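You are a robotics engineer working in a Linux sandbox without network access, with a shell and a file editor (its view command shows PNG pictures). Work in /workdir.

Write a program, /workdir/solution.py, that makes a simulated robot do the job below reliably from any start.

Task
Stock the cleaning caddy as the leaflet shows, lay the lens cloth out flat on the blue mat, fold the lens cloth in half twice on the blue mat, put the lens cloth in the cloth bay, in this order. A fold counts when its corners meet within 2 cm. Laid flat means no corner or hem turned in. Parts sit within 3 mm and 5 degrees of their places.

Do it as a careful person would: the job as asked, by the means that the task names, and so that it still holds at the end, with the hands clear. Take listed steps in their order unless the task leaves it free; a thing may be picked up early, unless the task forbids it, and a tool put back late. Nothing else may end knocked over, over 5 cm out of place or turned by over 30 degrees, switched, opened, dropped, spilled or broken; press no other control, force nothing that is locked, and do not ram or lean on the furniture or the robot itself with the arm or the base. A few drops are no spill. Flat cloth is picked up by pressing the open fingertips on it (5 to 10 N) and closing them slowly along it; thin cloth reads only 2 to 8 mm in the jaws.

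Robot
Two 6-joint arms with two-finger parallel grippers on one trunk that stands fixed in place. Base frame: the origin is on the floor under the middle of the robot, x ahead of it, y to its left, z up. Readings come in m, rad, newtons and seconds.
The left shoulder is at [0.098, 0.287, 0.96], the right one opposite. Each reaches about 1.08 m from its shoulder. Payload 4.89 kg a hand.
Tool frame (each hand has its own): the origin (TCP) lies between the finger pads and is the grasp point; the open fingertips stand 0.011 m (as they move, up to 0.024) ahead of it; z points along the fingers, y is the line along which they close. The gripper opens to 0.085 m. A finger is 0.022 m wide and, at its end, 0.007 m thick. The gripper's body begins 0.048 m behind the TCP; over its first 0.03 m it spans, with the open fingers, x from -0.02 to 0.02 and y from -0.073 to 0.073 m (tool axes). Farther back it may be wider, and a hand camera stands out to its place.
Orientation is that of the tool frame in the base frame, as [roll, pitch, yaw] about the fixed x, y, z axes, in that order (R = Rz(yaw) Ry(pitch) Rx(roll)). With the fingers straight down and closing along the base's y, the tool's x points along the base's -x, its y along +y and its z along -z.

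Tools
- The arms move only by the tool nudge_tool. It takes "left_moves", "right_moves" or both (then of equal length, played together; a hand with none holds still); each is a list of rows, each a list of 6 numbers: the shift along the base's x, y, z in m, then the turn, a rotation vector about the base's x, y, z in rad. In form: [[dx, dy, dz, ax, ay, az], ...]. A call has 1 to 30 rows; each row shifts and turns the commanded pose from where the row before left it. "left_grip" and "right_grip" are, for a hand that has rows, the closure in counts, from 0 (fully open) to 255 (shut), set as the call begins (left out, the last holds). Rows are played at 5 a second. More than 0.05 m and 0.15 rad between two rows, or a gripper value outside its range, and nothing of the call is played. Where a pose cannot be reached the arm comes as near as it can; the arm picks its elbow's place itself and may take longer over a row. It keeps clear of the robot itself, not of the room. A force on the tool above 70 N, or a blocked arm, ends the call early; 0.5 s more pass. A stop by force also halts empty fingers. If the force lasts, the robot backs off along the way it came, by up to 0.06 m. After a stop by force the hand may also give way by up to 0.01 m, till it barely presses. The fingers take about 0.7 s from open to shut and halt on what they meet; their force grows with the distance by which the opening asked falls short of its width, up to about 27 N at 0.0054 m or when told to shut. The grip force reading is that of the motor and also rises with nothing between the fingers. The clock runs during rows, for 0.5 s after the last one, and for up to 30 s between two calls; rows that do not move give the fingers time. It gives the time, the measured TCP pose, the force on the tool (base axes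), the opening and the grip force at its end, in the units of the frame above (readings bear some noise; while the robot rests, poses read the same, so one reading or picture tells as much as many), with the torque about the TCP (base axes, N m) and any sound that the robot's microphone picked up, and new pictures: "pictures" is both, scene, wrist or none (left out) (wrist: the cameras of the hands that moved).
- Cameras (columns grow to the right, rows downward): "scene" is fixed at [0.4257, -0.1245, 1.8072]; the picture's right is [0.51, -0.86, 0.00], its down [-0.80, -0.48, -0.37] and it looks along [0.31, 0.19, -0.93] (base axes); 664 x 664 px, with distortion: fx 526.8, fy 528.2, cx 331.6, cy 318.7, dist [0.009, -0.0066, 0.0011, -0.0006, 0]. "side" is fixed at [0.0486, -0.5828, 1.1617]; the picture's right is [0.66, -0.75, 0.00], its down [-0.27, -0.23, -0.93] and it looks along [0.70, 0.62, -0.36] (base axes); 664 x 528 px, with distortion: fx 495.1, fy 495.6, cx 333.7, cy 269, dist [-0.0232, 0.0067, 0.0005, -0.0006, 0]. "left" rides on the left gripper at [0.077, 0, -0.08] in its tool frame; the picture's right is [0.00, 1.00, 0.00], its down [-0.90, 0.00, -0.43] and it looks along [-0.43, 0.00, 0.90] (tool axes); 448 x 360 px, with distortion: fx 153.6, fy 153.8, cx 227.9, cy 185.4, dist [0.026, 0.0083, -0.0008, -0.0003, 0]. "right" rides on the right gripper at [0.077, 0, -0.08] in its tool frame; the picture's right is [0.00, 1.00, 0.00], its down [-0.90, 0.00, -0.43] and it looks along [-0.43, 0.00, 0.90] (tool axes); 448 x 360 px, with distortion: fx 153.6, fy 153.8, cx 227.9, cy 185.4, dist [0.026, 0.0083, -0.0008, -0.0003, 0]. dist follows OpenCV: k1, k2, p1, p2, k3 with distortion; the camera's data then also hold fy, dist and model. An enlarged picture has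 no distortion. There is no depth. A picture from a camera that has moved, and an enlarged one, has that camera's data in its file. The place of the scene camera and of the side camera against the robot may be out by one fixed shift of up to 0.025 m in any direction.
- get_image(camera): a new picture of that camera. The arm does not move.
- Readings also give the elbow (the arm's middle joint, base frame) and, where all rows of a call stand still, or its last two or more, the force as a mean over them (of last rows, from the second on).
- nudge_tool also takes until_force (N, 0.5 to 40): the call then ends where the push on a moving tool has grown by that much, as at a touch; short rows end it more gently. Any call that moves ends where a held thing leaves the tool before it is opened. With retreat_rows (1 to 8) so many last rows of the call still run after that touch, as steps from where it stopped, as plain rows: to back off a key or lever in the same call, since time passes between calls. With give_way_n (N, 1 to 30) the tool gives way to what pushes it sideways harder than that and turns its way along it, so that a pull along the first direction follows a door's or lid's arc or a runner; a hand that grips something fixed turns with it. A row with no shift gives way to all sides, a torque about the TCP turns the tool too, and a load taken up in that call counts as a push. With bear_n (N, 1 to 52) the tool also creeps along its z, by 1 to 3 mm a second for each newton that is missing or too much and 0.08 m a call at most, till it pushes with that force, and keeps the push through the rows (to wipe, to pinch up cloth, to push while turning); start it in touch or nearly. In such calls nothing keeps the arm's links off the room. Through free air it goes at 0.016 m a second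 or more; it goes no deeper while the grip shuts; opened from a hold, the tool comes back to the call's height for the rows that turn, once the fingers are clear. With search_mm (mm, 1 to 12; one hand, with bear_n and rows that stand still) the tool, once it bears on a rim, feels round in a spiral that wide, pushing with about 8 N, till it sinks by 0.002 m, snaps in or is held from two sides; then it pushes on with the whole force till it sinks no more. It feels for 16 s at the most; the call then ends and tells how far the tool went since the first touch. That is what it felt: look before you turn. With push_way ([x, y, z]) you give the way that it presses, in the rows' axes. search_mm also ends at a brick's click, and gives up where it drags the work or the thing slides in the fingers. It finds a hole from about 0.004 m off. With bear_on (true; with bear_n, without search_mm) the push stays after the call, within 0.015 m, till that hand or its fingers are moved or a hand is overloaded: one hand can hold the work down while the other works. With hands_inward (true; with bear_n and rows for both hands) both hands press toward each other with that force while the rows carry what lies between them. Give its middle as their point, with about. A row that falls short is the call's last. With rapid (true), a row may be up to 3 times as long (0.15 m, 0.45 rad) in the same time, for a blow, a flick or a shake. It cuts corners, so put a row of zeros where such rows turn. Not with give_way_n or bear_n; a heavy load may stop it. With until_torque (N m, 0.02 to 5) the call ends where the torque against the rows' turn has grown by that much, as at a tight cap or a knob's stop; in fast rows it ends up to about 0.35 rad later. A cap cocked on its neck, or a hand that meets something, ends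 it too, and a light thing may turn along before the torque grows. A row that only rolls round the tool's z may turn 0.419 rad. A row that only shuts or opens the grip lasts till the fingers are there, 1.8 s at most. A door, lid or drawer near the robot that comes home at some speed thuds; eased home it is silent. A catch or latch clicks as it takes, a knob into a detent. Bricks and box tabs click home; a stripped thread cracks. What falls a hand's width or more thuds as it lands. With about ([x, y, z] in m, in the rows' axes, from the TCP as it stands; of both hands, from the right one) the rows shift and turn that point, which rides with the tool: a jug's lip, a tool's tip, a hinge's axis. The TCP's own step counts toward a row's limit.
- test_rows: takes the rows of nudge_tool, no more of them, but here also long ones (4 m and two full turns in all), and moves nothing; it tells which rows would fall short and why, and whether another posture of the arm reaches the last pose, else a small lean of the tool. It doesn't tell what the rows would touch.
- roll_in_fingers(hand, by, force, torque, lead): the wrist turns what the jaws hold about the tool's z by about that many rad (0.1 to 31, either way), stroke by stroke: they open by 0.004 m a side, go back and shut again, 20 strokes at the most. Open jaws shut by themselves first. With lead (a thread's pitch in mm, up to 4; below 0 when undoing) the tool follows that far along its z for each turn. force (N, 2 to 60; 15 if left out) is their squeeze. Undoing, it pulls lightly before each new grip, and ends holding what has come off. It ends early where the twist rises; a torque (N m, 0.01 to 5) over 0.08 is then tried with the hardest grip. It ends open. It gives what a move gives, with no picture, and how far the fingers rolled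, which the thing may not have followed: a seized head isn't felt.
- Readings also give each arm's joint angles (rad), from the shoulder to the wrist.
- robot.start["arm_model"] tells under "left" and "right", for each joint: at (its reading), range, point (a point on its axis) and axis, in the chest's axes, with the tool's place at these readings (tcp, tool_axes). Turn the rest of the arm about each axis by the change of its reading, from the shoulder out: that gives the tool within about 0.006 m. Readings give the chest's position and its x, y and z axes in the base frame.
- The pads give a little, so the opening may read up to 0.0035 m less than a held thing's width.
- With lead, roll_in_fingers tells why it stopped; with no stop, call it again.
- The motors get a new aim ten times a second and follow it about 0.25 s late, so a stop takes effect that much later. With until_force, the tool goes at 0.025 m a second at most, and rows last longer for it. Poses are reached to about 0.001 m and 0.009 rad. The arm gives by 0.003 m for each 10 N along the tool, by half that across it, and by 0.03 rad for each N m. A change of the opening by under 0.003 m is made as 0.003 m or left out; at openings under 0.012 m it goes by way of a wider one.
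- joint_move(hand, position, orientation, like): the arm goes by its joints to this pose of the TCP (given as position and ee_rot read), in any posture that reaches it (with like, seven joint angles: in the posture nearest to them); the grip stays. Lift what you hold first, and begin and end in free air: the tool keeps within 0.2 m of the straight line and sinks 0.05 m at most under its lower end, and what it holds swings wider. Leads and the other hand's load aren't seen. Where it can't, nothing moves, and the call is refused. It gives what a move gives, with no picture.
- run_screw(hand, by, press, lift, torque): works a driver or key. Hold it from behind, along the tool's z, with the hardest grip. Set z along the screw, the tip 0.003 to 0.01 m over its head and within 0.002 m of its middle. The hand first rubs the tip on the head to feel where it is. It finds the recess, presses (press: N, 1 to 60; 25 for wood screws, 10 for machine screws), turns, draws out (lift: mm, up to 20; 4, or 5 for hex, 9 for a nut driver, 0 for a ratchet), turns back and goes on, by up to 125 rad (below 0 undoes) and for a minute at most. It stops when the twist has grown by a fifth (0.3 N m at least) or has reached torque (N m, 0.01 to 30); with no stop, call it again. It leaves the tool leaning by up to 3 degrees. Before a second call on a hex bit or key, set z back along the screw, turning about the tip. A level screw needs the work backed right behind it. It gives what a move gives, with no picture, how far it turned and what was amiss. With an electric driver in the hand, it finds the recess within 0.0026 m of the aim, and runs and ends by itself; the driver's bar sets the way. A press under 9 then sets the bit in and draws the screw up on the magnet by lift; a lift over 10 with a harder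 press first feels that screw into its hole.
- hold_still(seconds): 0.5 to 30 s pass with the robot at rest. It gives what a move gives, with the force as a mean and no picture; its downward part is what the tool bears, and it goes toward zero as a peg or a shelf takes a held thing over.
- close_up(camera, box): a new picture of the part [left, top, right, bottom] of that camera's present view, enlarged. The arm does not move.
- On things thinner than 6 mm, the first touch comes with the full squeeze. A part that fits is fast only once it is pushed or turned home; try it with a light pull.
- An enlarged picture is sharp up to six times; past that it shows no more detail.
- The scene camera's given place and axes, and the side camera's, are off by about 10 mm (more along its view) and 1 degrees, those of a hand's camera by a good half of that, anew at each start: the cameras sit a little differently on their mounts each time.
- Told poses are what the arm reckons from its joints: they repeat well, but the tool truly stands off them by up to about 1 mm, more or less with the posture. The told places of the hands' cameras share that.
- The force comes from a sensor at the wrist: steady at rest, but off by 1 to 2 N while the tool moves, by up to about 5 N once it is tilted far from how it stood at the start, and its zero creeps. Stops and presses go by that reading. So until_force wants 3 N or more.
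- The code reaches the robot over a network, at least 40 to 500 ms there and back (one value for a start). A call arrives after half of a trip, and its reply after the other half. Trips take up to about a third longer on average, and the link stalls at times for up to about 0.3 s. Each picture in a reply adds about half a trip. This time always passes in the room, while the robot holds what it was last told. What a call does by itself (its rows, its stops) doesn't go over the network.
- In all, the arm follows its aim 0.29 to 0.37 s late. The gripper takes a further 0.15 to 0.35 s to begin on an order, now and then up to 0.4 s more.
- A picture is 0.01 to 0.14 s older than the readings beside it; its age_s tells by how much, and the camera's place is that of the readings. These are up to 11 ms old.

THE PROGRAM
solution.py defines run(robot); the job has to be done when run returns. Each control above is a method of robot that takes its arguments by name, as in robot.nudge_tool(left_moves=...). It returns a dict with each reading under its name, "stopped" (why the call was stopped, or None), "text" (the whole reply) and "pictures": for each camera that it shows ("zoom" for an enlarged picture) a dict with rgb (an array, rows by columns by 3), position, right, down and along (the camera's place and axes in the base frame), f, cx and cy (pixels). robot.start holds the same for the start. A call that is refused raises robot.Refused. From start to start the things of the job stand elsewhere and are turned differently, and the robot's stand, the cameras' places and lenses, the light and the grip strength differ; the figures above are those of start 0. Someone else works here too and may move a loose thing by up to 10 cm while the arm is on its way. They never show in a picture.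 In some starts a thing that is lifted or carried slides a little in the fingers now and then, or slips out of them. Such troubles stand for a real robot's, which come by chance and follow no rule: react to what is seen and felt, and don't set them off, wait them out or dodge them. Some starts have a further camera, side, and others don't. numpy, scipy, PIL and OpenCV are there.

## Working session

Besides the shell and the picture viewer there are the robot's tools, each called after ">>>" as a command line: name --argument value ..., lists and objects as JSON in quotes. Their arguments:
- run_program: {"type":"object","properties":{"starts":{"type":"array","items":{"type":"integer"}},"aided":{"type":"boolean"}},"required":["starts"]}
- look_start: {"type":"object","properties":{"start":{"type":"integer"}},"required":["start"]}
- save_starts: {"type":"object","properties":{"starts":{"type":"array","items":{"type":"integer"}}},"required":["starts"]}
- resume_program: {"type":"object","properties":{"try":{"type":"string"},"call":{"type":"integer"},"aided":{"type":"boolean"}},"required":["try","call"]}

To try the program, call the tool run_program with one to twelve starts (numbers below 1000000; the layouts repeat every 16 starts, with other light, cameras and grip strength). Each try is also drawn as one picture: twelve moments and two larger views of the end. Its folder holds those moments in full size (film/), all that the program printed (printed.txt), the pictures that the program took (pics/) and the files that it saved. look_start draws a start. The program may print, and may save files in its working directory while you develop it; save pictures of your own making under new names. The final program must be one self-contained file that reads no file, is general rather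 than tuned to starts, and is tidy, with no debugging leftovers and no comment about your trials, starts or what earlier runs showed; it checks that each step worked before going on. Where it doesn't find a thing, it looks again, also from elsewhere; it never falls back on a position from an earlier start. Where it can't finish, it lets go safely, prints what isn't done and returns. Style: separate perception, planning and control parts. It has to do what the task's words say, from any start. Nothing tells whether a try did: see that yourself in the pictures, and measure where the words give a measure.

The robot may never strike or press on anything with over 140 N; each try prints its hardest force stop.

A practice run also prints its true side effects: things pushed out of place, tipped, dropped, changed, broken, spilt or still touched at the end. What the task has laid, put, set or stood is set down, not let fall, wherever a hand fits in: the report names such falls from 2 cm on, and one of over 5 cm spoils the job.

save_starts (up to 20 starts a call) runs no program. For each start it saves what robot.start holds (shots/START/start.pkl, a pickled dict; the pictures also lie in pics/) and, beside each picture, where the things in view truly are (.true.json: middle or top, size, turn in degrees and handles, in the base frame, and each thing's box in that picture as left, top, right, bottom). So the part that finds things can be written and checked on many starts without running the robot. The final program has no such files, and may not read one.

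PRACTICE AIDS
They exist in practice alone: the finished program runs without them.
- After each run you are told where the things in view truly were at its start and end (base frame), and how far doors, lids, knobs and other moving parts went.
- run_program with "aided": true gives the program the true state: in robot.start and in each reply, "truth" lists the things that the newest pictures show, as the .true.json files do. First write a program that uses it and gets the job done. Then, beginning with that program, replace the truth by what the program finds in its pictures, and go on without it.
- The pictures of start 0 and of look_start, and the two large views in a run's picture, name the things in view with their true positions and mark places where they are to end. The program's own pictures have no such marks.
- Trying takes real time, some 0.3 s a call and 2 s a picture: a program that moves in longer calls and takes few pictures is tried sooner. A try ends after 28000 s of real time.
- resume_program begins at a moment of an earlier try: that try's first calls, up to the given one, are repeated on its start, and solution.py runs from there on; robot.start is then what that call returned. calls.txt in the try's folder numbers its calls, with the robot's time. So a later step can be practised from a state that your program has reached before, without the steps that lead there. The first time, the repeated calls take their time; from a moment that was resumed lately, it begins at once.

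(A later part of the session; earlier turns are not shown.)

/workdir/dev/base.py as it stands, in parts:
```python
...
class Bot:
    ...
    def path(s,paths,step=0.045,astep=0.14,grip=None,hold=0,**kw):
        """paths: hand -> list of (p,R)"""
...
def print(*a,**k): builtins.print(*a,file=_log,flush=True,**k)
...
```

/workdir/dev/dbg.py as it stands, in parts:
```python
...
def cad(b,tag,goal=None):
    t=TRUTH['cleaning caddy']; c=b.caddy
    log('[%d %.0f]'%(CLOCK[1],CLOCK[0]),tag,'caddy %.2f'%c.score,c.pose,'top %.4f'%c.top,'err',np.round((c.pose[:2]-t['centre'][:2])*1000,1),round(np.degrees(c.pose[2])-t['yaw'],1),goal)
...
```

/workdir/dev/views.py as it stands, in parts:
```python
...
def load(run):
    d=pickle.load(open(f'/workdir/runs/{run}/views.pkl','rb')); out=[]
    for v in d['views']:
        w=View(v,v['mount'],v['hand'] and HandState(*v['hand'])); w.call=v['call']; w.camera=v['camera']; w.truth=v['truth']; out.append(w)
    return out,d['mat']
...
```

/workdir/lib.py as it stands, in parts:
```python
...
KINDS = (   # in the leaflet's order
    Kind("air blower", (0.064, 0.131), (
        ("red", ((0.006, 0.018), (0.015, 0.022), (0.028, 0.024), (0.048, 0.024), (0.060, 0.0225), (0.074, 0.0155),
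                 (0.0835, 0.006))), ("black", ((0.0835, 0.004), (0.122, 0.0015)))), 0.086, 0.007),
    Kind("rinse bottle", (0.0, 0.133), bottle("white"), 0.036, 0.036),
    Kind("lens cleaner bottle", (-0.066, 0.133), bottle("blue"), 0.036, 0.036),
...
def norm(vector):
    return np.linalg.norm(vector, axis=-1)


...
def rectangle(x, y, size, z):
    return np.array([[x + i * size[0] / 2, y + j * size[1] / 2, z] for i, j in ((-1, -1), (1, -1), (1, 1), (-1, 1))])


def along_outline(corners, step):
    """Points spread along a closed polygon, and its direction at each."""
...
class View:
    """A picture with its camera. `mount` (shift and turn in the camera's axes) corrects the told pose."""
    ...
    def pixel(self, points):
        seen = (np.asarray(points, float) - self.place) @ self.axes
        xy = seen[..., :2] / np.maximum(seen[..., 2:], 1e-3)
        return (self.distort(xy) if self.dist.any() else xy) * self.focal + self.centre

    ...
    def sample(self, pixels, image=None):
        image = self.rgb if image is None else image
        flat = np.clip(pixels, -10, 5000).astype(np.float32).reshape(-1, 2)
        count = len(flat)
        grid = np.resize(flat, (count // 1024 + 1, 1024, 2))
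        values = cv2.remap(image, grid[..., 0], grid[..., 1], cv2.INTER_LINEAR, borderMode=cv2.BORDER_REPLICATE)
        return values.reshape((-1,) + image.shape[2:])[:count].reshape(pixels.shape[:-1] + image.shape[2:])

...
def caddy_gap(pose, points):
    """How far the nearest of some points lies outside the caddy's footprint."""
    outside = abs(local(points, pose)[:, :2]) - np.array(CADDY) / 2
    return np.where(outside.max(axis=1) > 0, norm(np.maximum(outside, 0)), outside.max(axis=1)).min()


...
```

View /workdir/start0/pics/000_scene.png

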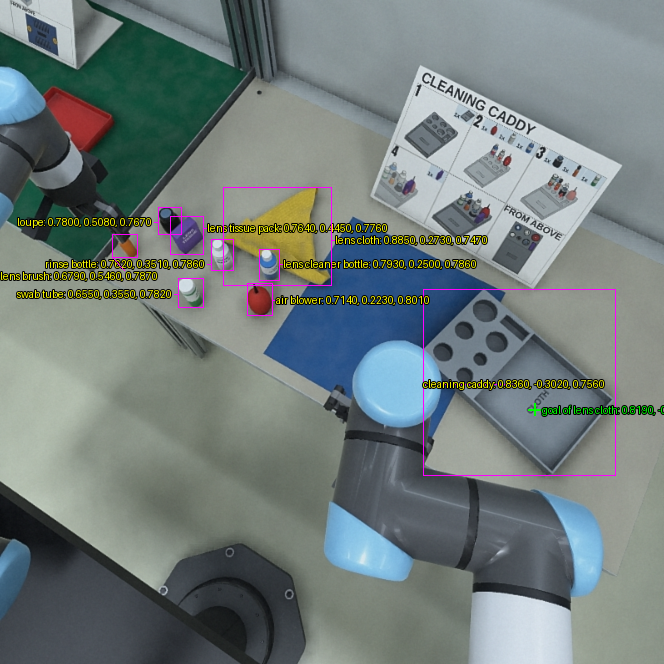

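```bash
cd /workdir && ls runs | sed 's/_start.*//' | uniq -c && cat m.py && ls runs/015_start78 runs/013_* | head -80; for e in 9 10 11 12 13 14 15; do echo "--- e$e"; cat dev/e$e.py; done
```

```text
      1 002
      1 003
      1 004
      2 005
      1 006
      1 007
      6 008
      9 009
      4 010
      1 011
      8 012
      6 013
      8 014
      6 015
      1 016
      1 017
      1 018
      1 019
      1 020
      1 021
      9 022
     12 023
#!/usr/bin/env python3
"""montage: m.py out cols height files..."""
import sys,cv2,numpy as np,os
out,cols,H=sys.argv[1],int(sys.argv[2]),int(sys.argv[3])
ims=[]
for f in sys.argv[4:]:
    i=cv2.imread(f)
    if i is None: continue
    i=cv2.resize(i,(int(i.shape[1]*H/i.shape[0]),H),interpolation=cv2.INTER_AREA)
    cv2.putText(i,os.path.basename(f)[:-4],(3,14),0,0.45,(255,0,255),1); ims.append(i)
rows=[np.hstack(ims[a:a+cols]) for a in range(0,len(ims),cols)]
W=max(r.shape[1] for r in rows)
cv2.imwrite(out,np.vstack([np.pad(r,((0,0),(0,W-r.shape[1]),(0,0))) for r in rows]))
runs/013_start14:
calls.txt
film
film.png
log.txt
pics
printed.txt
s1.png
solution.py
t0a.png
t0b.png
t1a.png
t1b.png
t2a.png
t2b.png
t3a.png
t3b.png
t4a.png
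t4b.png
t5a.png
t5b.png
top.png

runs/013_start30:
calls.txt
film
film.png
log.txt
pics
printed.txt
s1.png
solution.py
t0a.png
t0b.png
t1a.png
t1b.png
t2a.png
t2b.png
t3a.png
t3b.png
t4a.png
t4b.png
t5a.png
t5b.png
top.png

runs/013_start46:
calls.txt
film
film.png
log.txt
pics
printed.txt
s1.png
solution.py
t0a.png
t0b.png
t1a.png
t1b.png
t2a.png
t2b.png
t3a.png
t3b.png
t4a.png
t4b.png
t5a.png
t5b.png
top.png

runs/013_start62:
calls.txt
film
film.png
log.txt
pics
printed.txt
s1.png
solution.py
t0a.png
t0b.png
--- e9
def run(robot):
    b=Bot(robot); h='right'; 
    def trial(tag,P,az,w,force=7,pic=False):
        yaw=radial(h,P)+wrap(az-np.pi/2-radial(h,P),np.pi/2); R=down(yaw)
        b.path({h:[([P[0],P[1],0.80],R),([P[0],P[1],0.769],R)]},grip={h:counts(w)})
        t0=b.last['clock']
        b.nudge(right_moves=[[0]*6]*2,bear_n=force); t1=b.last['clock']; z=b.pos(h)[2]; f=b.F(h)[2]
        b.nudge(right_moves=[[0]*6]*1,bear_n=force,right_grip=255); t2=b.last['clock']
        s=f"{tag} w {w} z {z:.4f} F {f} t {t1-t0:.1f} {t2-t1:.1f} op {b.op(h)} ff {b.last['right_finger_force']}"
        if b.last['right_finger_force']<20:
            b.grip(h,255); s+=f" again: {b.op(h)} {b.last['right_finger_force']} t {b.last['clock']-t2:.1f}"
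        if b.last['right_finger_force']<20:
            b.grip(h,254); b.grip(h,255); s+=f" 254: {b.op(h)} {b.last['right_finger_force']} t {b.last['clock']-t2:.1f}"
        b.rel(h,[0,0,0.035],step=0.02); z=b.zoom(h,[170,190,290,285]); save(tag,z)
        print(s,'lifted op',b.op(h),b.last['right_finger_force'],'top',b.truth['lens cloth']['top_z'])
        b.rel(h,[0,0,-0.032],step=0.02); b.grip(h,counts(0.04)); b.rel(h,[0,0,0.04])
    b.go(h,[0.7,-0.15,0.9]); b.pic(h)
    trial('a',[0.78,-0.05],0,0.016)
    trial('b',[0.76,-0.02],np.pi/2,0.022)
    trial('c',[0.80,-0.10],0.8,0.028)
    trial('d',[0.75,-0.12],0,0.022,force=4)
    for i,(w,ins) in enumerate([(0.022,0.008),(0.03,0.005),(0.03,0.012)]):
        b.pic(h); C=own(b); e=C[0]-C[1]; e/=np.linalg.norm(e); n=C[2]-C[1]; n/=np.linalg.norm(n)
        trial('efg'[i],C[1]+e*(w/2+0.007)+n*ins,np.arctan2(e[1],e[0]),w); cl(b)
--- e10
def run(robot):
    b=Bot(robot); v=variant(); M=np.array(b.truth['blue mat']['top']); c=M[1]
    round1(b,M); park(b); top(b,'top1')
    style,w,press=[('par',.045,1),('par',.045,0),('perp',.045,1),('perp',.045,0),('diag',.04,1),('tip',.045,1),('par',.036,1),('par',.055,1)][v%8]
    C=own(b); near=C[np.argsort(C[:,0])[:2]]; near=near[np.argsort(-near[:,1])]; G={}; out={}
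    e0=unit((near[1]-near[0])*[1,1,0]); n=np.cross(UP,e0)
    for h,p in zip(('left','right'),near):
        e=e0*SIGN[h]; d=unit(e+n); a=w/2+0.010
        P,cz,o={'par':(p+n*a+e*0.012,az(n),-n),'perp':(p+e*a+n*0.010,az(e),-e),'diag':(p+d*0.034,az(d)+np.pi/2,-d),'tip':(p+d*(a+0.008),az(d),-d)}[style]
        y=yawfor(h,P,cz)
        if style=='par': y=-SIGN[h]*np.pi/2+wrap(y-np.pi/2,np.pi/2)
        G[h]=(P,y); out[h]=o
    pinch2(b,G,w); turn=wrap(az(tip(b,'left')-tip(b,'right'))-np.pi/2); yaws={h:G[h][1]-turn for h in G}
    sep=np.linalg.norm(tip(b,'left')-tip(b,'right'))-0.004
    carry(b,yaws,sep,c,[(0.70,0.82),(0.85,1.08)],step=0.035); sep=taut(b)-0.006; side(b,'s2')
    xe=M[0]-0.13; x0=M[0]+0.17
    carry(b,yaws,sep,c,[(x0,1.06),(x0-0.03,1.01),(xe+0.08,0.79),(xe,0.755),(xe,0.747)],step=0.03); side(b,'s3',rad=0.2)
    if press:
        both(b,2,bear_n=4); both(b,2,bear_n=4,left_grip=counts(w),right_grip=counts(w))
        b.nudge(**{h+'_moves':[[*(rv([0,0,-turn])@out[h]*w/2/4),0,0,0]]*4 for h in SIGN},bear_n=3)
    else: both(b,2,left_grip=counts(w),right_grip=counts(w))
    b.path({h:[tp(h,tip(b,h)+[0,0,0.1],yaws[h])] for h in SIGN})
    park(b); top(b,'top2')
--- e11
def run(robot):
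    b=Bot(robot); v=variant(); M=np.array(b.truth['blue mat']['top']); c=M[1]
    round1(b,M); b.go('left',[0.42,0.5,1.05],down(0)); h='right'; Z=[[0]*6]
    def trial(tag,P,a,w,force,mode):
        y=yawfor(h,P,a)
        b.path({h:[tp(h,[*P[:2],0.80],y),tp(h,[*P[:2],0.748],y)]},grip={h:counts(w)})
        t0=b.last['clock']
        if mode=='one': b.rel(h,[0,0,-0.03],step=0.005,until_force=3)
        else: b.nudge(right_moves=Z*2,bear_n=force)
        t1=b.last['clock']; z=b.pos(h)[2]; f=b.F(h)[2]
        if mode in('one','two'): b.nudge(right_moves=Z*2,bear_n=force,right_grip=255)
        elif mode=='steps':
            for u in list(np.arange(w-0.01,0.011,-0.01))+[0]: b.nudge(right_moves=Z,bear_n=force,right_grip=counts(u))
        elif mode=='plain': b.grip(h,255)
        t2=b.last['clock']
        s=f"{tag} {mode} w {w} f {force} az {a:.1f} z {z:.4f} F {f} t {t1-t0:.1f} {t2-t1:.1f} -> z {b.pos(h)[2]:.4f} F {b.F(h)[2]} op {b.op(h)} ff {ff(b,h)}"
        save(tag+'a',b.zoom(h,[150,170,310,295]))
        b.rel(h,[0,0,0.04],step=0.02); save(tag+'b',b.zoom(h,[150,170,310,295]))
        print(s,'| lifted op',b.op(h),ff(b,h),'top',b.truth['lens cloth']['top_z'])
        b.rel(h,[0,0,-0.038],step=0.02); b.nudge(right_moves=Z,bear_n=4); b.nudge(right_moves=Z*2,bear_n=4,right_grip=counts(w)); b.rel(h,[0,0,0.04])
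    mode,force=[('one',7),('two',7),('steps',7),('plain',7),('two',10),('two',4)][v%6]
    pts=[(0.74,c),(0.78,c+0.04),(0.78,c-0.05),(0.84,c),(0.74,c-0.03),(0.8,c)]
    for i,w in enumerate([0.035,0.045,0.055,0.07,0.045,0.085]):
        trial('t%d'%i,pts[i],[0,0,0,0,np.pi/2,np.pi/2][i],w,force,mode)
    park(b); top(b,'top')
--- e12
def run(robot):
    b=Bot(robot); v=variant(); M=np.array(b.truth['blue mat']['top'])
    lay(b,M,-1,*grabAB(b),'1',shake=v%2)
    y,sep,out=grabend(b,1,'perp',0.04); lay(b,M,1,y,sep,'2',0.04,out if v%2 else None)
    style,w,press=[('par',.04,1),('par',.04,0),('perp',.04,1),('perp',.04,0),('diag',.04,1),('tip',.04,1),('par',.05,1),('perp',.05,1)][v%8]
    y,sep,out=grabend(b,-1,style,w); lay(b,M,-1,y,sep,'3',w,out if press else None)
--- e13
def run(robot):
    b=Bot(robot); v=variant(); M=np.array(b.truth['blue mat']['top'])
    lay(b,M,-1,*grabAB(b),'1',shake=1)
    m,back,tilt,w2=[(.008,0,0,.04),(.008,.02,0,.06),(.008,.02,.26,.085),(.014,.02,.26,.085),(.002,0,.26,.085),(.014,.03,0,.085),(.002,0,0,.04),(.008,0,.26,.085)][v%8]
    for k,s in enumerate((1,-1,1)):
        tag=str(k+2); y,sep=grabpar(b,s,0.04,m,tag=tag); laypar(b,M,s,y,sep,tag,w2,back,tilt)
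--- e14
def run(robot):
    b=Bot(robot); S=b.pic('scene'); robot.start['pictures']={'scene':S,'side':b.pic('side')}; M=np.array(b.truth['blue mat']['top']); cl(b)
    C=own(b); Lh=C[np.argsort(-C[:,1])[:2]].mean(0); Rh=C[np.argsort(C[:,1])[:2]].mean(0); u=unit((Lh-Rh)*[1,1,0]); t=az(u)-np.pi/2
    fold(b,Lh-u*0.016,Rh+u*0.016,{'left':-np.pi/2+t,'right':np.pi/2+t},np.pi/2,[M[0]-0.09,M[1]],[-1,0,0],0.13,'f1',w=0.05)
    park(b); top(b,'top1')
    C=own(b); F=C.mean(0); N=np.array([M[0]-0.11,F[1],0.742]); N[0]=F[0]-0.146
    fold(b,N+[0.014,0,0],F-[0.014,0,0],{'left':0,'right':np.pi-0.01},np.pi/2,[M[0]-0.09,M[1]],[-1,0,0],0.13,'f2',w=0.05)
    park(b); top(b,'top2')
--- e15
def test(b,poses):
    r=b.r.test_rows(**{h+'_moves':[[*map(float,p+[0,0,0.1]-b.pos(h)),*map(float,logR(R@b.R(h).T))],[0,0,-0.1,0,0,0]] for h,(p,R) in poses.items()})
    return r['text'][:260].replace('\n',' ')
def run(robot):
    b=Bot(robot); park(b)
    for cy in (-0.125,0.025):
      m=np.array([0.82,cy,0.745])
      for sep in (0.10,0.12,0.14):
        for t in (0,0.15,0.3):
            print('LR',cy,sep,t,test(b,{h:lean(h,m+[0,SIGN[h]*sep/2,0],-SIGN[h]*np.pi/2,t,[0,SIGN[h],0]) for h in SIGN}))
      for sep in (0.12,0.2,0.26):
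        for t in (0,0.3,0.5):
          for far in SIGN:
            print('NF',cy,sep,t,far,test(b,{h:(tp(h,m+[sep/2,0,0],0,level=True) if h==far else lean(h,m-[sep/2,0,0],0,t,[-1,0,0])) for h in SIGN}))
```

```bash
cd /workdir && mkdir -p v && python3 m.py v/a.png 6 260 runs/012_*/top1.png runs/012_*/top2.png runs/012_*/top3.png && python3 m.py v/b.png 4 300 runs/015_*/top[1-4].png; grep -h "top[1-4] cloth" runs/015_*/log.txt | cut -c1-260 | head -30
```

```text
top1 cloth [[0.679, 0.038, 0.759], [0.706, -0.196, 0.759], [0.925, -0.223, 0.743], [0.876, 0.047, 0.743]] {'centre': [0.765, -0.097, 0.746], 'top_z': 0.776, 'lies_open': 0.83}
top2 cloth [[0.644, 0.113, 0.743], [0.649, -0.183, 0.756], [0.941, -0.195, 0.743], [0.917, 0.094, 0.743]] {'centre': [0.797, -0.045, 0.745], 'top_z': 0.765, 'lies_open': 0.94}
top3 cloth [[0.649, 0.091, 0.743], [0.628, -0.203, 0.744], [0.924, -0.214, 0.743], [0.916, 0.084, 0.743]] {'centre': [0.78, -0.064, 0.745], 'top_z': 0.766, 'lies_open': 0.95}
top4 cloth [[0.647, 0.102, 0.748], [0.656, -0.199, 0.749], [0.918, -0.194, 0.745], [0.904, 0.091, 0.743]] {'centre': [0.799, -0.053, 0.745], 'top_z': 0.772, 'lies_open': 0.89}
top1 cloth [[0.662, 0.043, 0.777], [0.699, -0.193, 0.76], [0.914, -0.231, 0.743], [0.867, 0.064, 0.743]] {'centre': [0.758, -0.098, 0.746], 'top_z': 0.777, 'lies_open': 0.83}
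top2 cloth [[0.671, 0.099, 0.744], [0.691, -0.198, 0.758], [0.947, -0.194, 0.744], [0.922, 0.092, 0.745]] {'centre': [0.829, -0.054, 0.745], 'top_z': 0.773, 'lies_open': 0.88}
top3 cloth [[0.645, 0.1, 0.746], [0.649, -0.199, 0.743], [0.892, -0.218, 0.743], [0.895, 0.082, 0.747]] {'centre': [0.757, -0.066, 0.745], 'top_z': 0.766, 'lies_open': 0.89}
top4 cloth [[0.673, 0.104, 0.744], [0.677, -0.195, 0.751], [0.951, -0.2, 0.743], [0.913, 0.092, 0.743]] {'centre': [0.821, -0.054, 0.745], 'top_z': 0.767, 'lies_open': 0.89}
top1 cloth [[0.591, 0.037, 0.738], [0.683, -0.21, 0.757], [0.915, -0.161, 0.745], [0.865, 0.074, 0.743]] {'centre': [0.757, -0.087, 0.745], 'top_z': 0.762, 'lies_open': 0.82}
top2 cloth [[0.669, 0.089, 0.743], [0.674, -0.117, 0.745], [0.92, -0.211, 0.759], [0.92, 0.073, 0.743]] {'centre': [0.813, -0.065, 0.746], 'top_z': 0.769, 'lies_open': 0.78}
top3 cloth [[0.602, 0.051, 0.741], [0.606, -0.156, 0.743], [0.874, -0.203, 0.745], [0.897, 0.03, 0.743]] {'centre': [0.749, -0.104, 0.745], 'top_z': 0.767, 'lies_open': 0.83}
top4 cloth [[0.671, 0.059, 0.743], [0.689, -0.238, 0.75], [0.935, -0.17, 0.743], [0.926, 0.061, 0.743]] {'centre': [0.823, -0.09, 0.746], 'top_z': 0.773, 'lies_open': 0.8}
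top1 cloth [[0.682, 0.042, 0.757], [0.693, -0.195, 0.761], [0.919, -0.143, 0.744], [0.877, 0.061, 0.743]] {'centre': [0.766, -0.091, 0.746], 'top_z': 0.769, 'lies_open': 0.7}
top2 cloth [[0.659, 0.086, 0.743], [0.684, -0.113, 0.745], [0.932, -0.178, 0.743], [0.926, 0.071, 0.743]] {'centre': [0.812, -0.065, 0.746], 'top_z': 0.769, 'lies_open': 0.78}
top3 cloth [[0.59, 0.034, 0.737], [0.622, -0.156, 0.747], [0.897, -0.169, 0.748], [0.879, 0.022, 0.746]] {'centre': [0.743, -0.105, 0.749], 'top_z': 0.771, 'lies_open': 0.68}
top4 cloth [[0.671, 0.084, 0.743], [0.641, -0.211, 0.748], [0.927, -0.155, 0.743], [0.923, 0.035, 0.743]] {'centre': [0.798, -0.083, 0.748], 'top_z': 0.781, 'lies_open': 0.77}
top1 cloth [[0.674, 0.038, 0.771], [0.688, -0.201, 0.761], [0.924, -0.23, 0.743], [0.869, 0.066, 0.743]] {'centre': [0.765, -0.098, 0.746], 'top_z': 0.777, 'lies_open': 0.82}
top2 cloth [[0.642, 0.118, 0.743], [0.632, -0.179, 0.753], [0.909, -0.202, 0.743], [0.927, 0.091, 0.743]] {'centre': [0.787, -0.047, 0.745], 'top_z': 0.767, 'lies_open': 0.95}
top3 cloth [[0.658, 0.09, 0.745], [0.628, -0.196, 0.744], [0.92, -0.231, 0.743], [0.936, 0.07, 0.746]] {'centre': [0.785, -0.074, 0.744], 'top_z': 0.758, 'lies_open': 1.0}
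top4 cloth [[0.656, 0.091, 0.745], [0.663, -0.21, 0.747], [0.9, -0.198, 0.743], [0.918, 0.094, 0.743]] {'centre': [0.804, -0.061, 0.745], 'top_z': 0.763, 'lies_open': 0.89}
top1 cloth [[0.652, 0.034, 0.783], [0.63, -0.168, 0.747], [0.921, -0.155, 0.75], [0.893, 0.053, 0.743]] {'centre': [0.771, -0.097, 0.746], 'top_z': 0.783, 'lies_open': 0.78}
top2 cloth [[0.674, 0.089, 0.745], [0.69, -0.112, 0.747], [0.92, -0.184, 0.747], [0.927, 0.078, 0.743]] {'centre': [0.821, -0.062, 0.746], 'top_z': 0.772, 'lies_open': 0.74}
top3 cloth [[0.641, 0.043, 0.743], [0.625, -0.149, 0.762], [0.887, -0.147, 0.743], [0.891, -0.004, 0.743]] {'centre': [0.745, -0.11, 0.749], 'top_z': 0.773, 'lies_open': 0.61}
top4 cloth [[0.679, 0.059, 0.743], [0.646, -0.225, 0.749], [0.849, -0.141, 0.743], [0.922, 0.017, 0.743]] {'centre': [0.801, -0.101, 0.748], 'top_z': 0.77, 'lies_open': 0.72}[ WARN:0@0.161] global loadsave.cpp:275 findDecoder imread_('runs/012_*/top3.png'): can't open/read file: check file path/integrity
```

View /workdir/v/a.png

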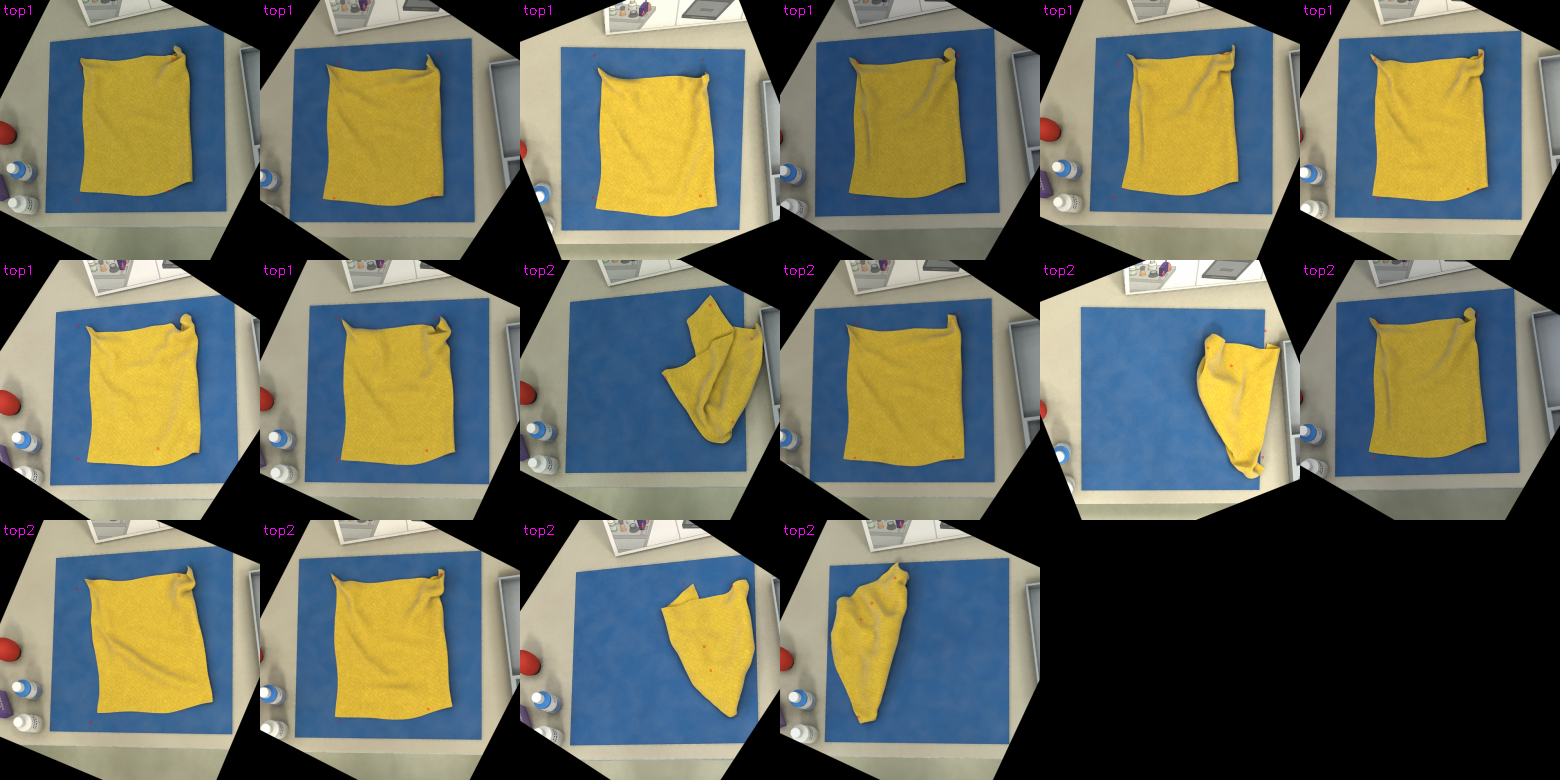

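View /workdir/v/b.png

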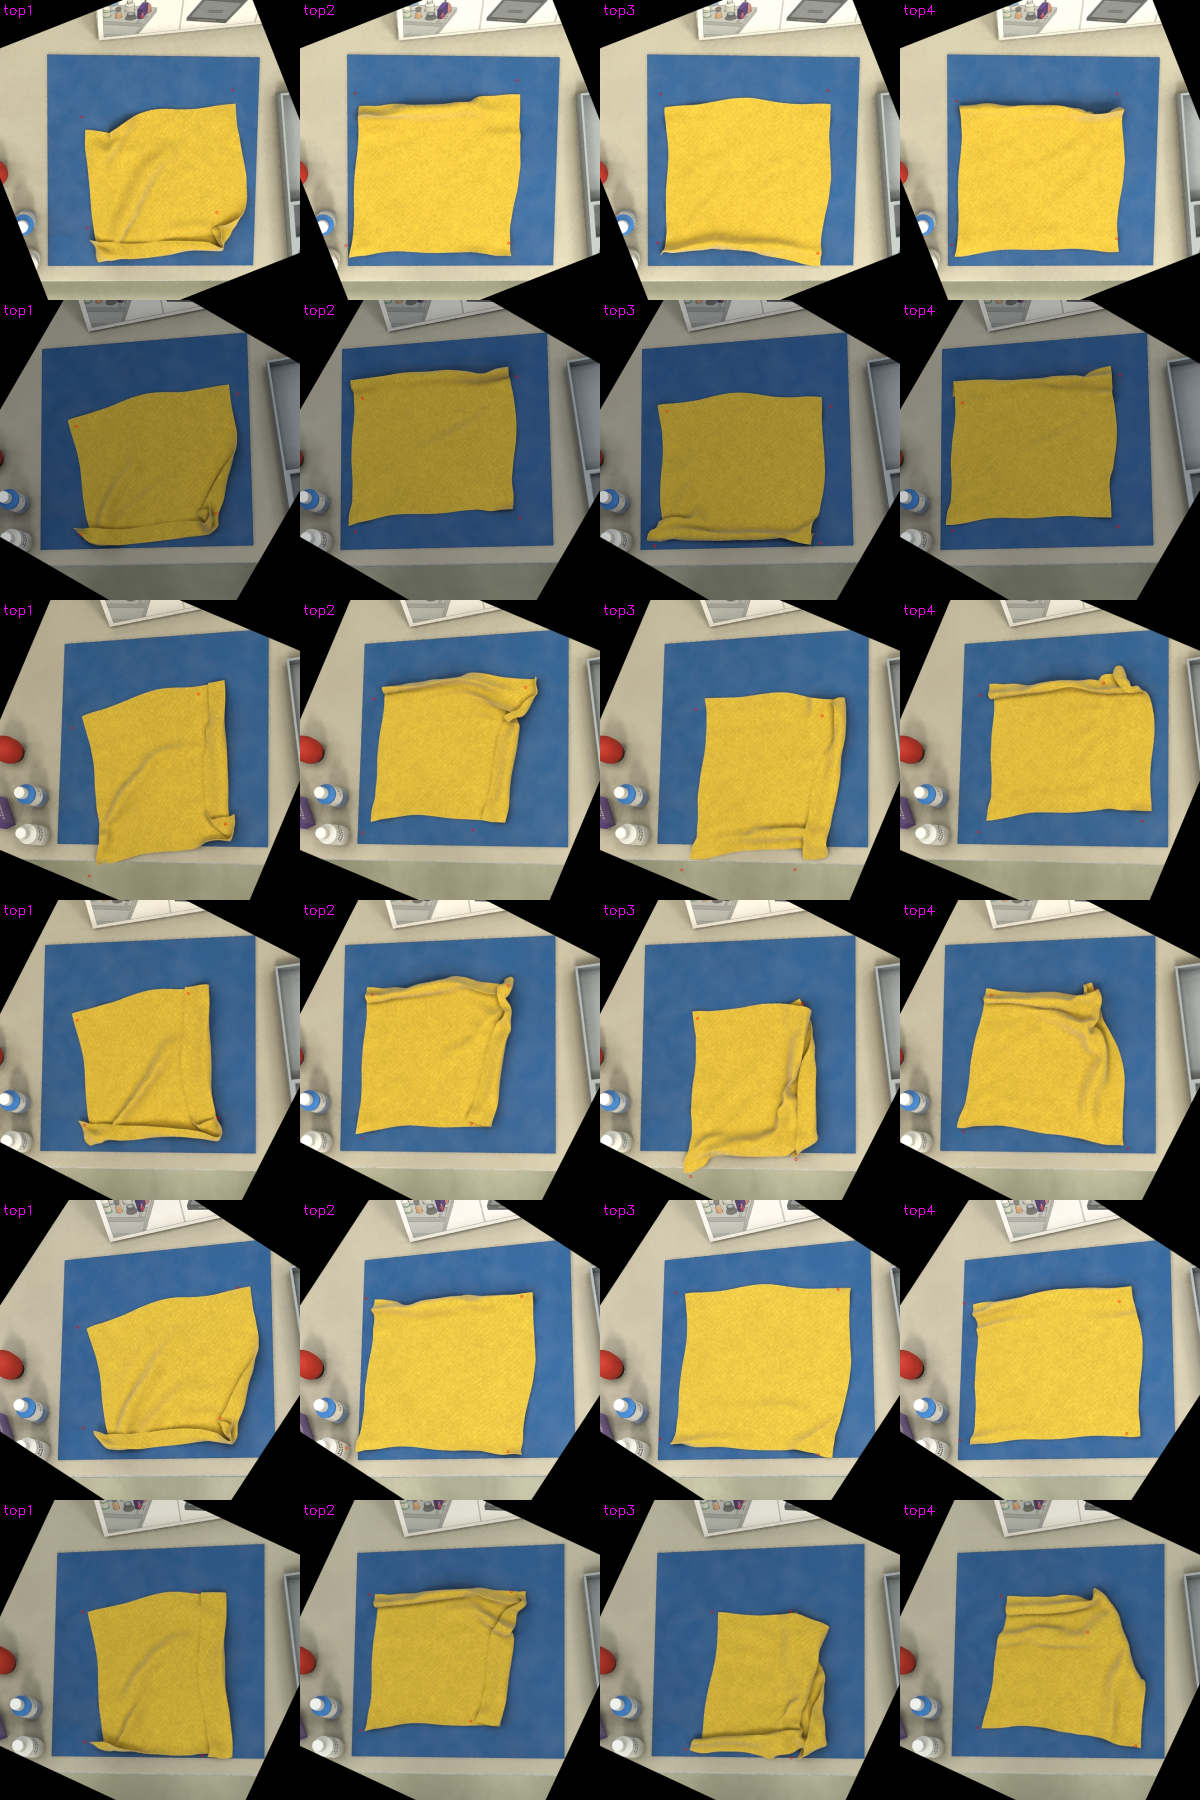

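```bash
cd /workdir && ls shots | tr '\n' ' ' && ls shots/0 shots/0/pics && cat > dev/t12.py <<'EOF'
import sys; sys.path.insert(0,'/workdir')
from lib import *
import pickle,json,glob
np.set_printoptions(precision=3,suppress=True,linewidth=200)
ims=[]
for s in range(16):
    T={}
    for f in glob.glob(f'shots/{s}/pics/*.true.json'):
        d=json.load(open(f)); d=d if isinstance(d,list) else d.get('things',d)
        for t in d: T[t['name']]=t
    M=np.array(T['blue mat']['top']); c=T['lens cloth']; C=np.array(c['own_corners']); cad=T['cleaning caddy']
    gap=caddy_gap(np.array([*cad['centre'][:2],np.radians(cad['yaw'])]),along_outline(rectangle(M[0],M[1],(0.32,0.32),0),0.01)[0])
    P=np.array([T[k.name]['centre'] for k in KINDS if k.name in T])
    print(s,M[:2],T['blue mat']['yaw'],'caddy gap %.3f'%gap,'A',C[0]-M,'B',(C[1]-C[0]),'C',C[2]-C[0],'D',C[3]-C[0],'dA %.3f dB %.3f'%(norm((P-C[0])[:,:2]).min(),norm((P-C[1])[:,:2]).min()),'ymin %.3f'%(P[:,1].min()-M[1]))
EOF
python3 dev/t12.py
```

```text
0 1 10 11 12 13 14 15 2 3 4 5 6 7 8 9 shots/0:
pics
start.pkl

shots/0/pics:
000_left.json
000_left.png
000_left.true.json
000_right.json
000_right.png
000_right.true.json
000_scene.json
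000_scene.png
000_scene.true.json
000_side.json
000_side.png
000_side.true.json
0 [ 0.818 -0.025] -90.0 caddy gap -0.055 A [0.059 0.392 0.014] B [-0.017 -0.22  -0.013] C [ 0.017 -0.057 -0.012] D [ 0.014 -0.149  0.   ] dA 0.116 dB 0.123 ymin 0.248
1 [ 0.818 -0.125] -90.0 caddy gap 0.047 A [0.076 0.426 0.014] B [-0.005 -0.218 -0.015] C [ 0.02  -0.054 -0.012] D [ 0.022 -0.147  0.001] dA 0.078 dB 0.096 ymin 0.251
2 [ 0.868 -0.075] -90.0 caddy gap 0.051 A [0.076 0.426 0.014] B [-0.005 -0.218 -0.015] C [ 0.02  -0.054 -0.012] D [ 0.022 -0.147  0.001] dA 0.098 dB 0.184 ymin 0.206
3 [ 0.868 -0.125] -90.0 caddy gap -0.099 A [0.092 0.467 0.014] B [-0.013 -0.217 -0.014] C [ 0.019 -0.054 -0.012] D [ 0.017 -0.147  0.001] dA 0.176 dB 0.120 ymin 0.266
4 [ 0.818 -0.075] -90.0 caddy gap -0.003 A [0.076 0.426 0.014] B [-0.005 -0.218 -0.015] C [ 0.02  -0.054 -0.012] D [ 0.022 -0.147  0.001] dA 0.107 dB 0.096 ymin 0.244
5 [ 0.818 -0.075] -90.0 caddy gap -0.099 A [0.076 0.426 0.014] B [-0.005 -0.218 -0.015] C [ 0.02  -0.054 -0.012] D [ 0.022 -0.147  0.001] dA 0.114 dB 0.130 ymin 0.228
6 [0.818 0.025] -90.0 caddy gap -0.033 A [0.076 0.426 0.014] B [-0.005 -0.218 -0.015] C [ 0.02  -0.054 -0.012] D [ 0.022 -0.147  0.001] dA 0.133 dB 0.186 ymin 0.221
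7 [ 0.868 -0.125] -90.0 caddy gap -0.093 A [0.076 0.426 0.014] B [-0.005 -0.218 -0.015] C [ 0.02  -0.054 -0.012] D [ 0.022 -0.147  0.001] dA 0.113 dB 0.163 ymin 0.126
8 [ 0.818 -0.075] -90.0 caddy gap -0.070 A [0.076 0.426 0.014] B [-0.005 -0.218 -0.015] C [ 0.02  -0.054 -0.012] D [ 0.022 -0.147  0.001] dA 0.055 dB 0.130 ymin 0.208
9 [ 0.818 -0.075] -90.0 caddy gap -0.022 A [0.105 0.472 0.014] B [ 0.048 -0.213 -0.013] C [ 0.033 -0.047 -0.012] D [ 0.057 -0.137  0.001] dA 0.152 dB 0.184 ymin 0.229
10 [ 0.818 -0.025] -90.0 caddy gap -0.026 A [0.054 0.399 0.014] B [ 0.    -0.218 -0.009] C [ 0.022 -0.053 -0.012] D [ 0.025 -0.144  0.   ] dA 0.127 dB 0.123 ymin 0.237
11 [ 0.868 -0.075] -90.0 caddy gap -0.004 A [0.076 0.426 0.014] B [-0.005 -0.218 -0.015] C [ 0.02  -0.054 -0.012] D [ 0.022 -0.147  0.001] dA 0.130 dB 0.138 ymin 0.227
12 [0.818 0.025] -90.0 caddy gap 0.008 A [0.076 0.426 0.014] B [-0.005 -0.218 -0.015] C [ 0.02  -0.054 -0.012] D [ 0.022 -0.147  0.001] dA 0.175 dB 0.159 ymin 0.245
13 [ 0.818 -0.075] -90.0 caddy gap -0.099 A [0.056 0.411 0.014] B [-0.003 -0.228 -0.013] C [ 0.021 -0.058 -0.012] D [ 0.022 -0.153  0.001] dA 0.119 dB 0.075 ymin 0.235
14 [ 0.818 -0.075] -90.0 caddy gap 0.062 A [0.076 0.426 0.014] B [-0.005 -0.218 -0.015] C [ 0.02  -0.054 -0.012] D [ 0.022 -0.147  0.001] dA 0.139 dB 0.116 ymin 0.222
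15 [ 0.868 -0.125] -90.0 caddy gap -0.097 A [0.076 0.426 0.014] B [-0.005 -0.218 -0.015] C [ 0.02  -0.054 -0.012] D [ 0.022 -0.147  0.001] dA 0.155 dB 0.087 ymin 0.238
```

```bash
cd /workdir && cat > dev/t13.py <<'EOF'
import sys; sys.path.insert(0,'/workdir')
from lib import *
import pickle,json,glob
ims=[]
for s in (0,1,3,6,9,10,13,14):
    T={}
    for f in glob.glob(f'shots/{s}/pics/*.true.json'):
        d=json.load(open(f)); d=d if isinstance(d,list) else d.get('things',d)
        for t in d: T[t['name']]=t
    st=pickle.load(open(f'shots/{s}/start.pkl','rb')); v=View(st['pictures']['scene'],np.zeros(6)); P=np.array(T['lens cloth']['centre']); rad=0.2;n=400
    a=np.linspace(rad,-rad,n); X,Y=np.meshgrid(P[0]+a,P[1]+a,indexing='ij'); im=v.sample(v.pixel(np.stack([X,Y,X*0+0.745],-1))).astype(np.uint8).copy()
    for c,l in zip(T['lens cloth']['own_corners'],'ABCD'):
        cv2.putText(im,l,(int((P[1]+rad-c[1])*1000)-4,int((P[0]+rad-c[0])*1000)+4),0,0.4,(255,0,0))
    ims.append(im)
cv2.imwrite('v/a.png',np.vstack([np.hstack(ims[:4]),np.hstack(ims[4:])])[:,:,::-1])
EOF
python3 dev/t13.py
```

```text
(no output)
```

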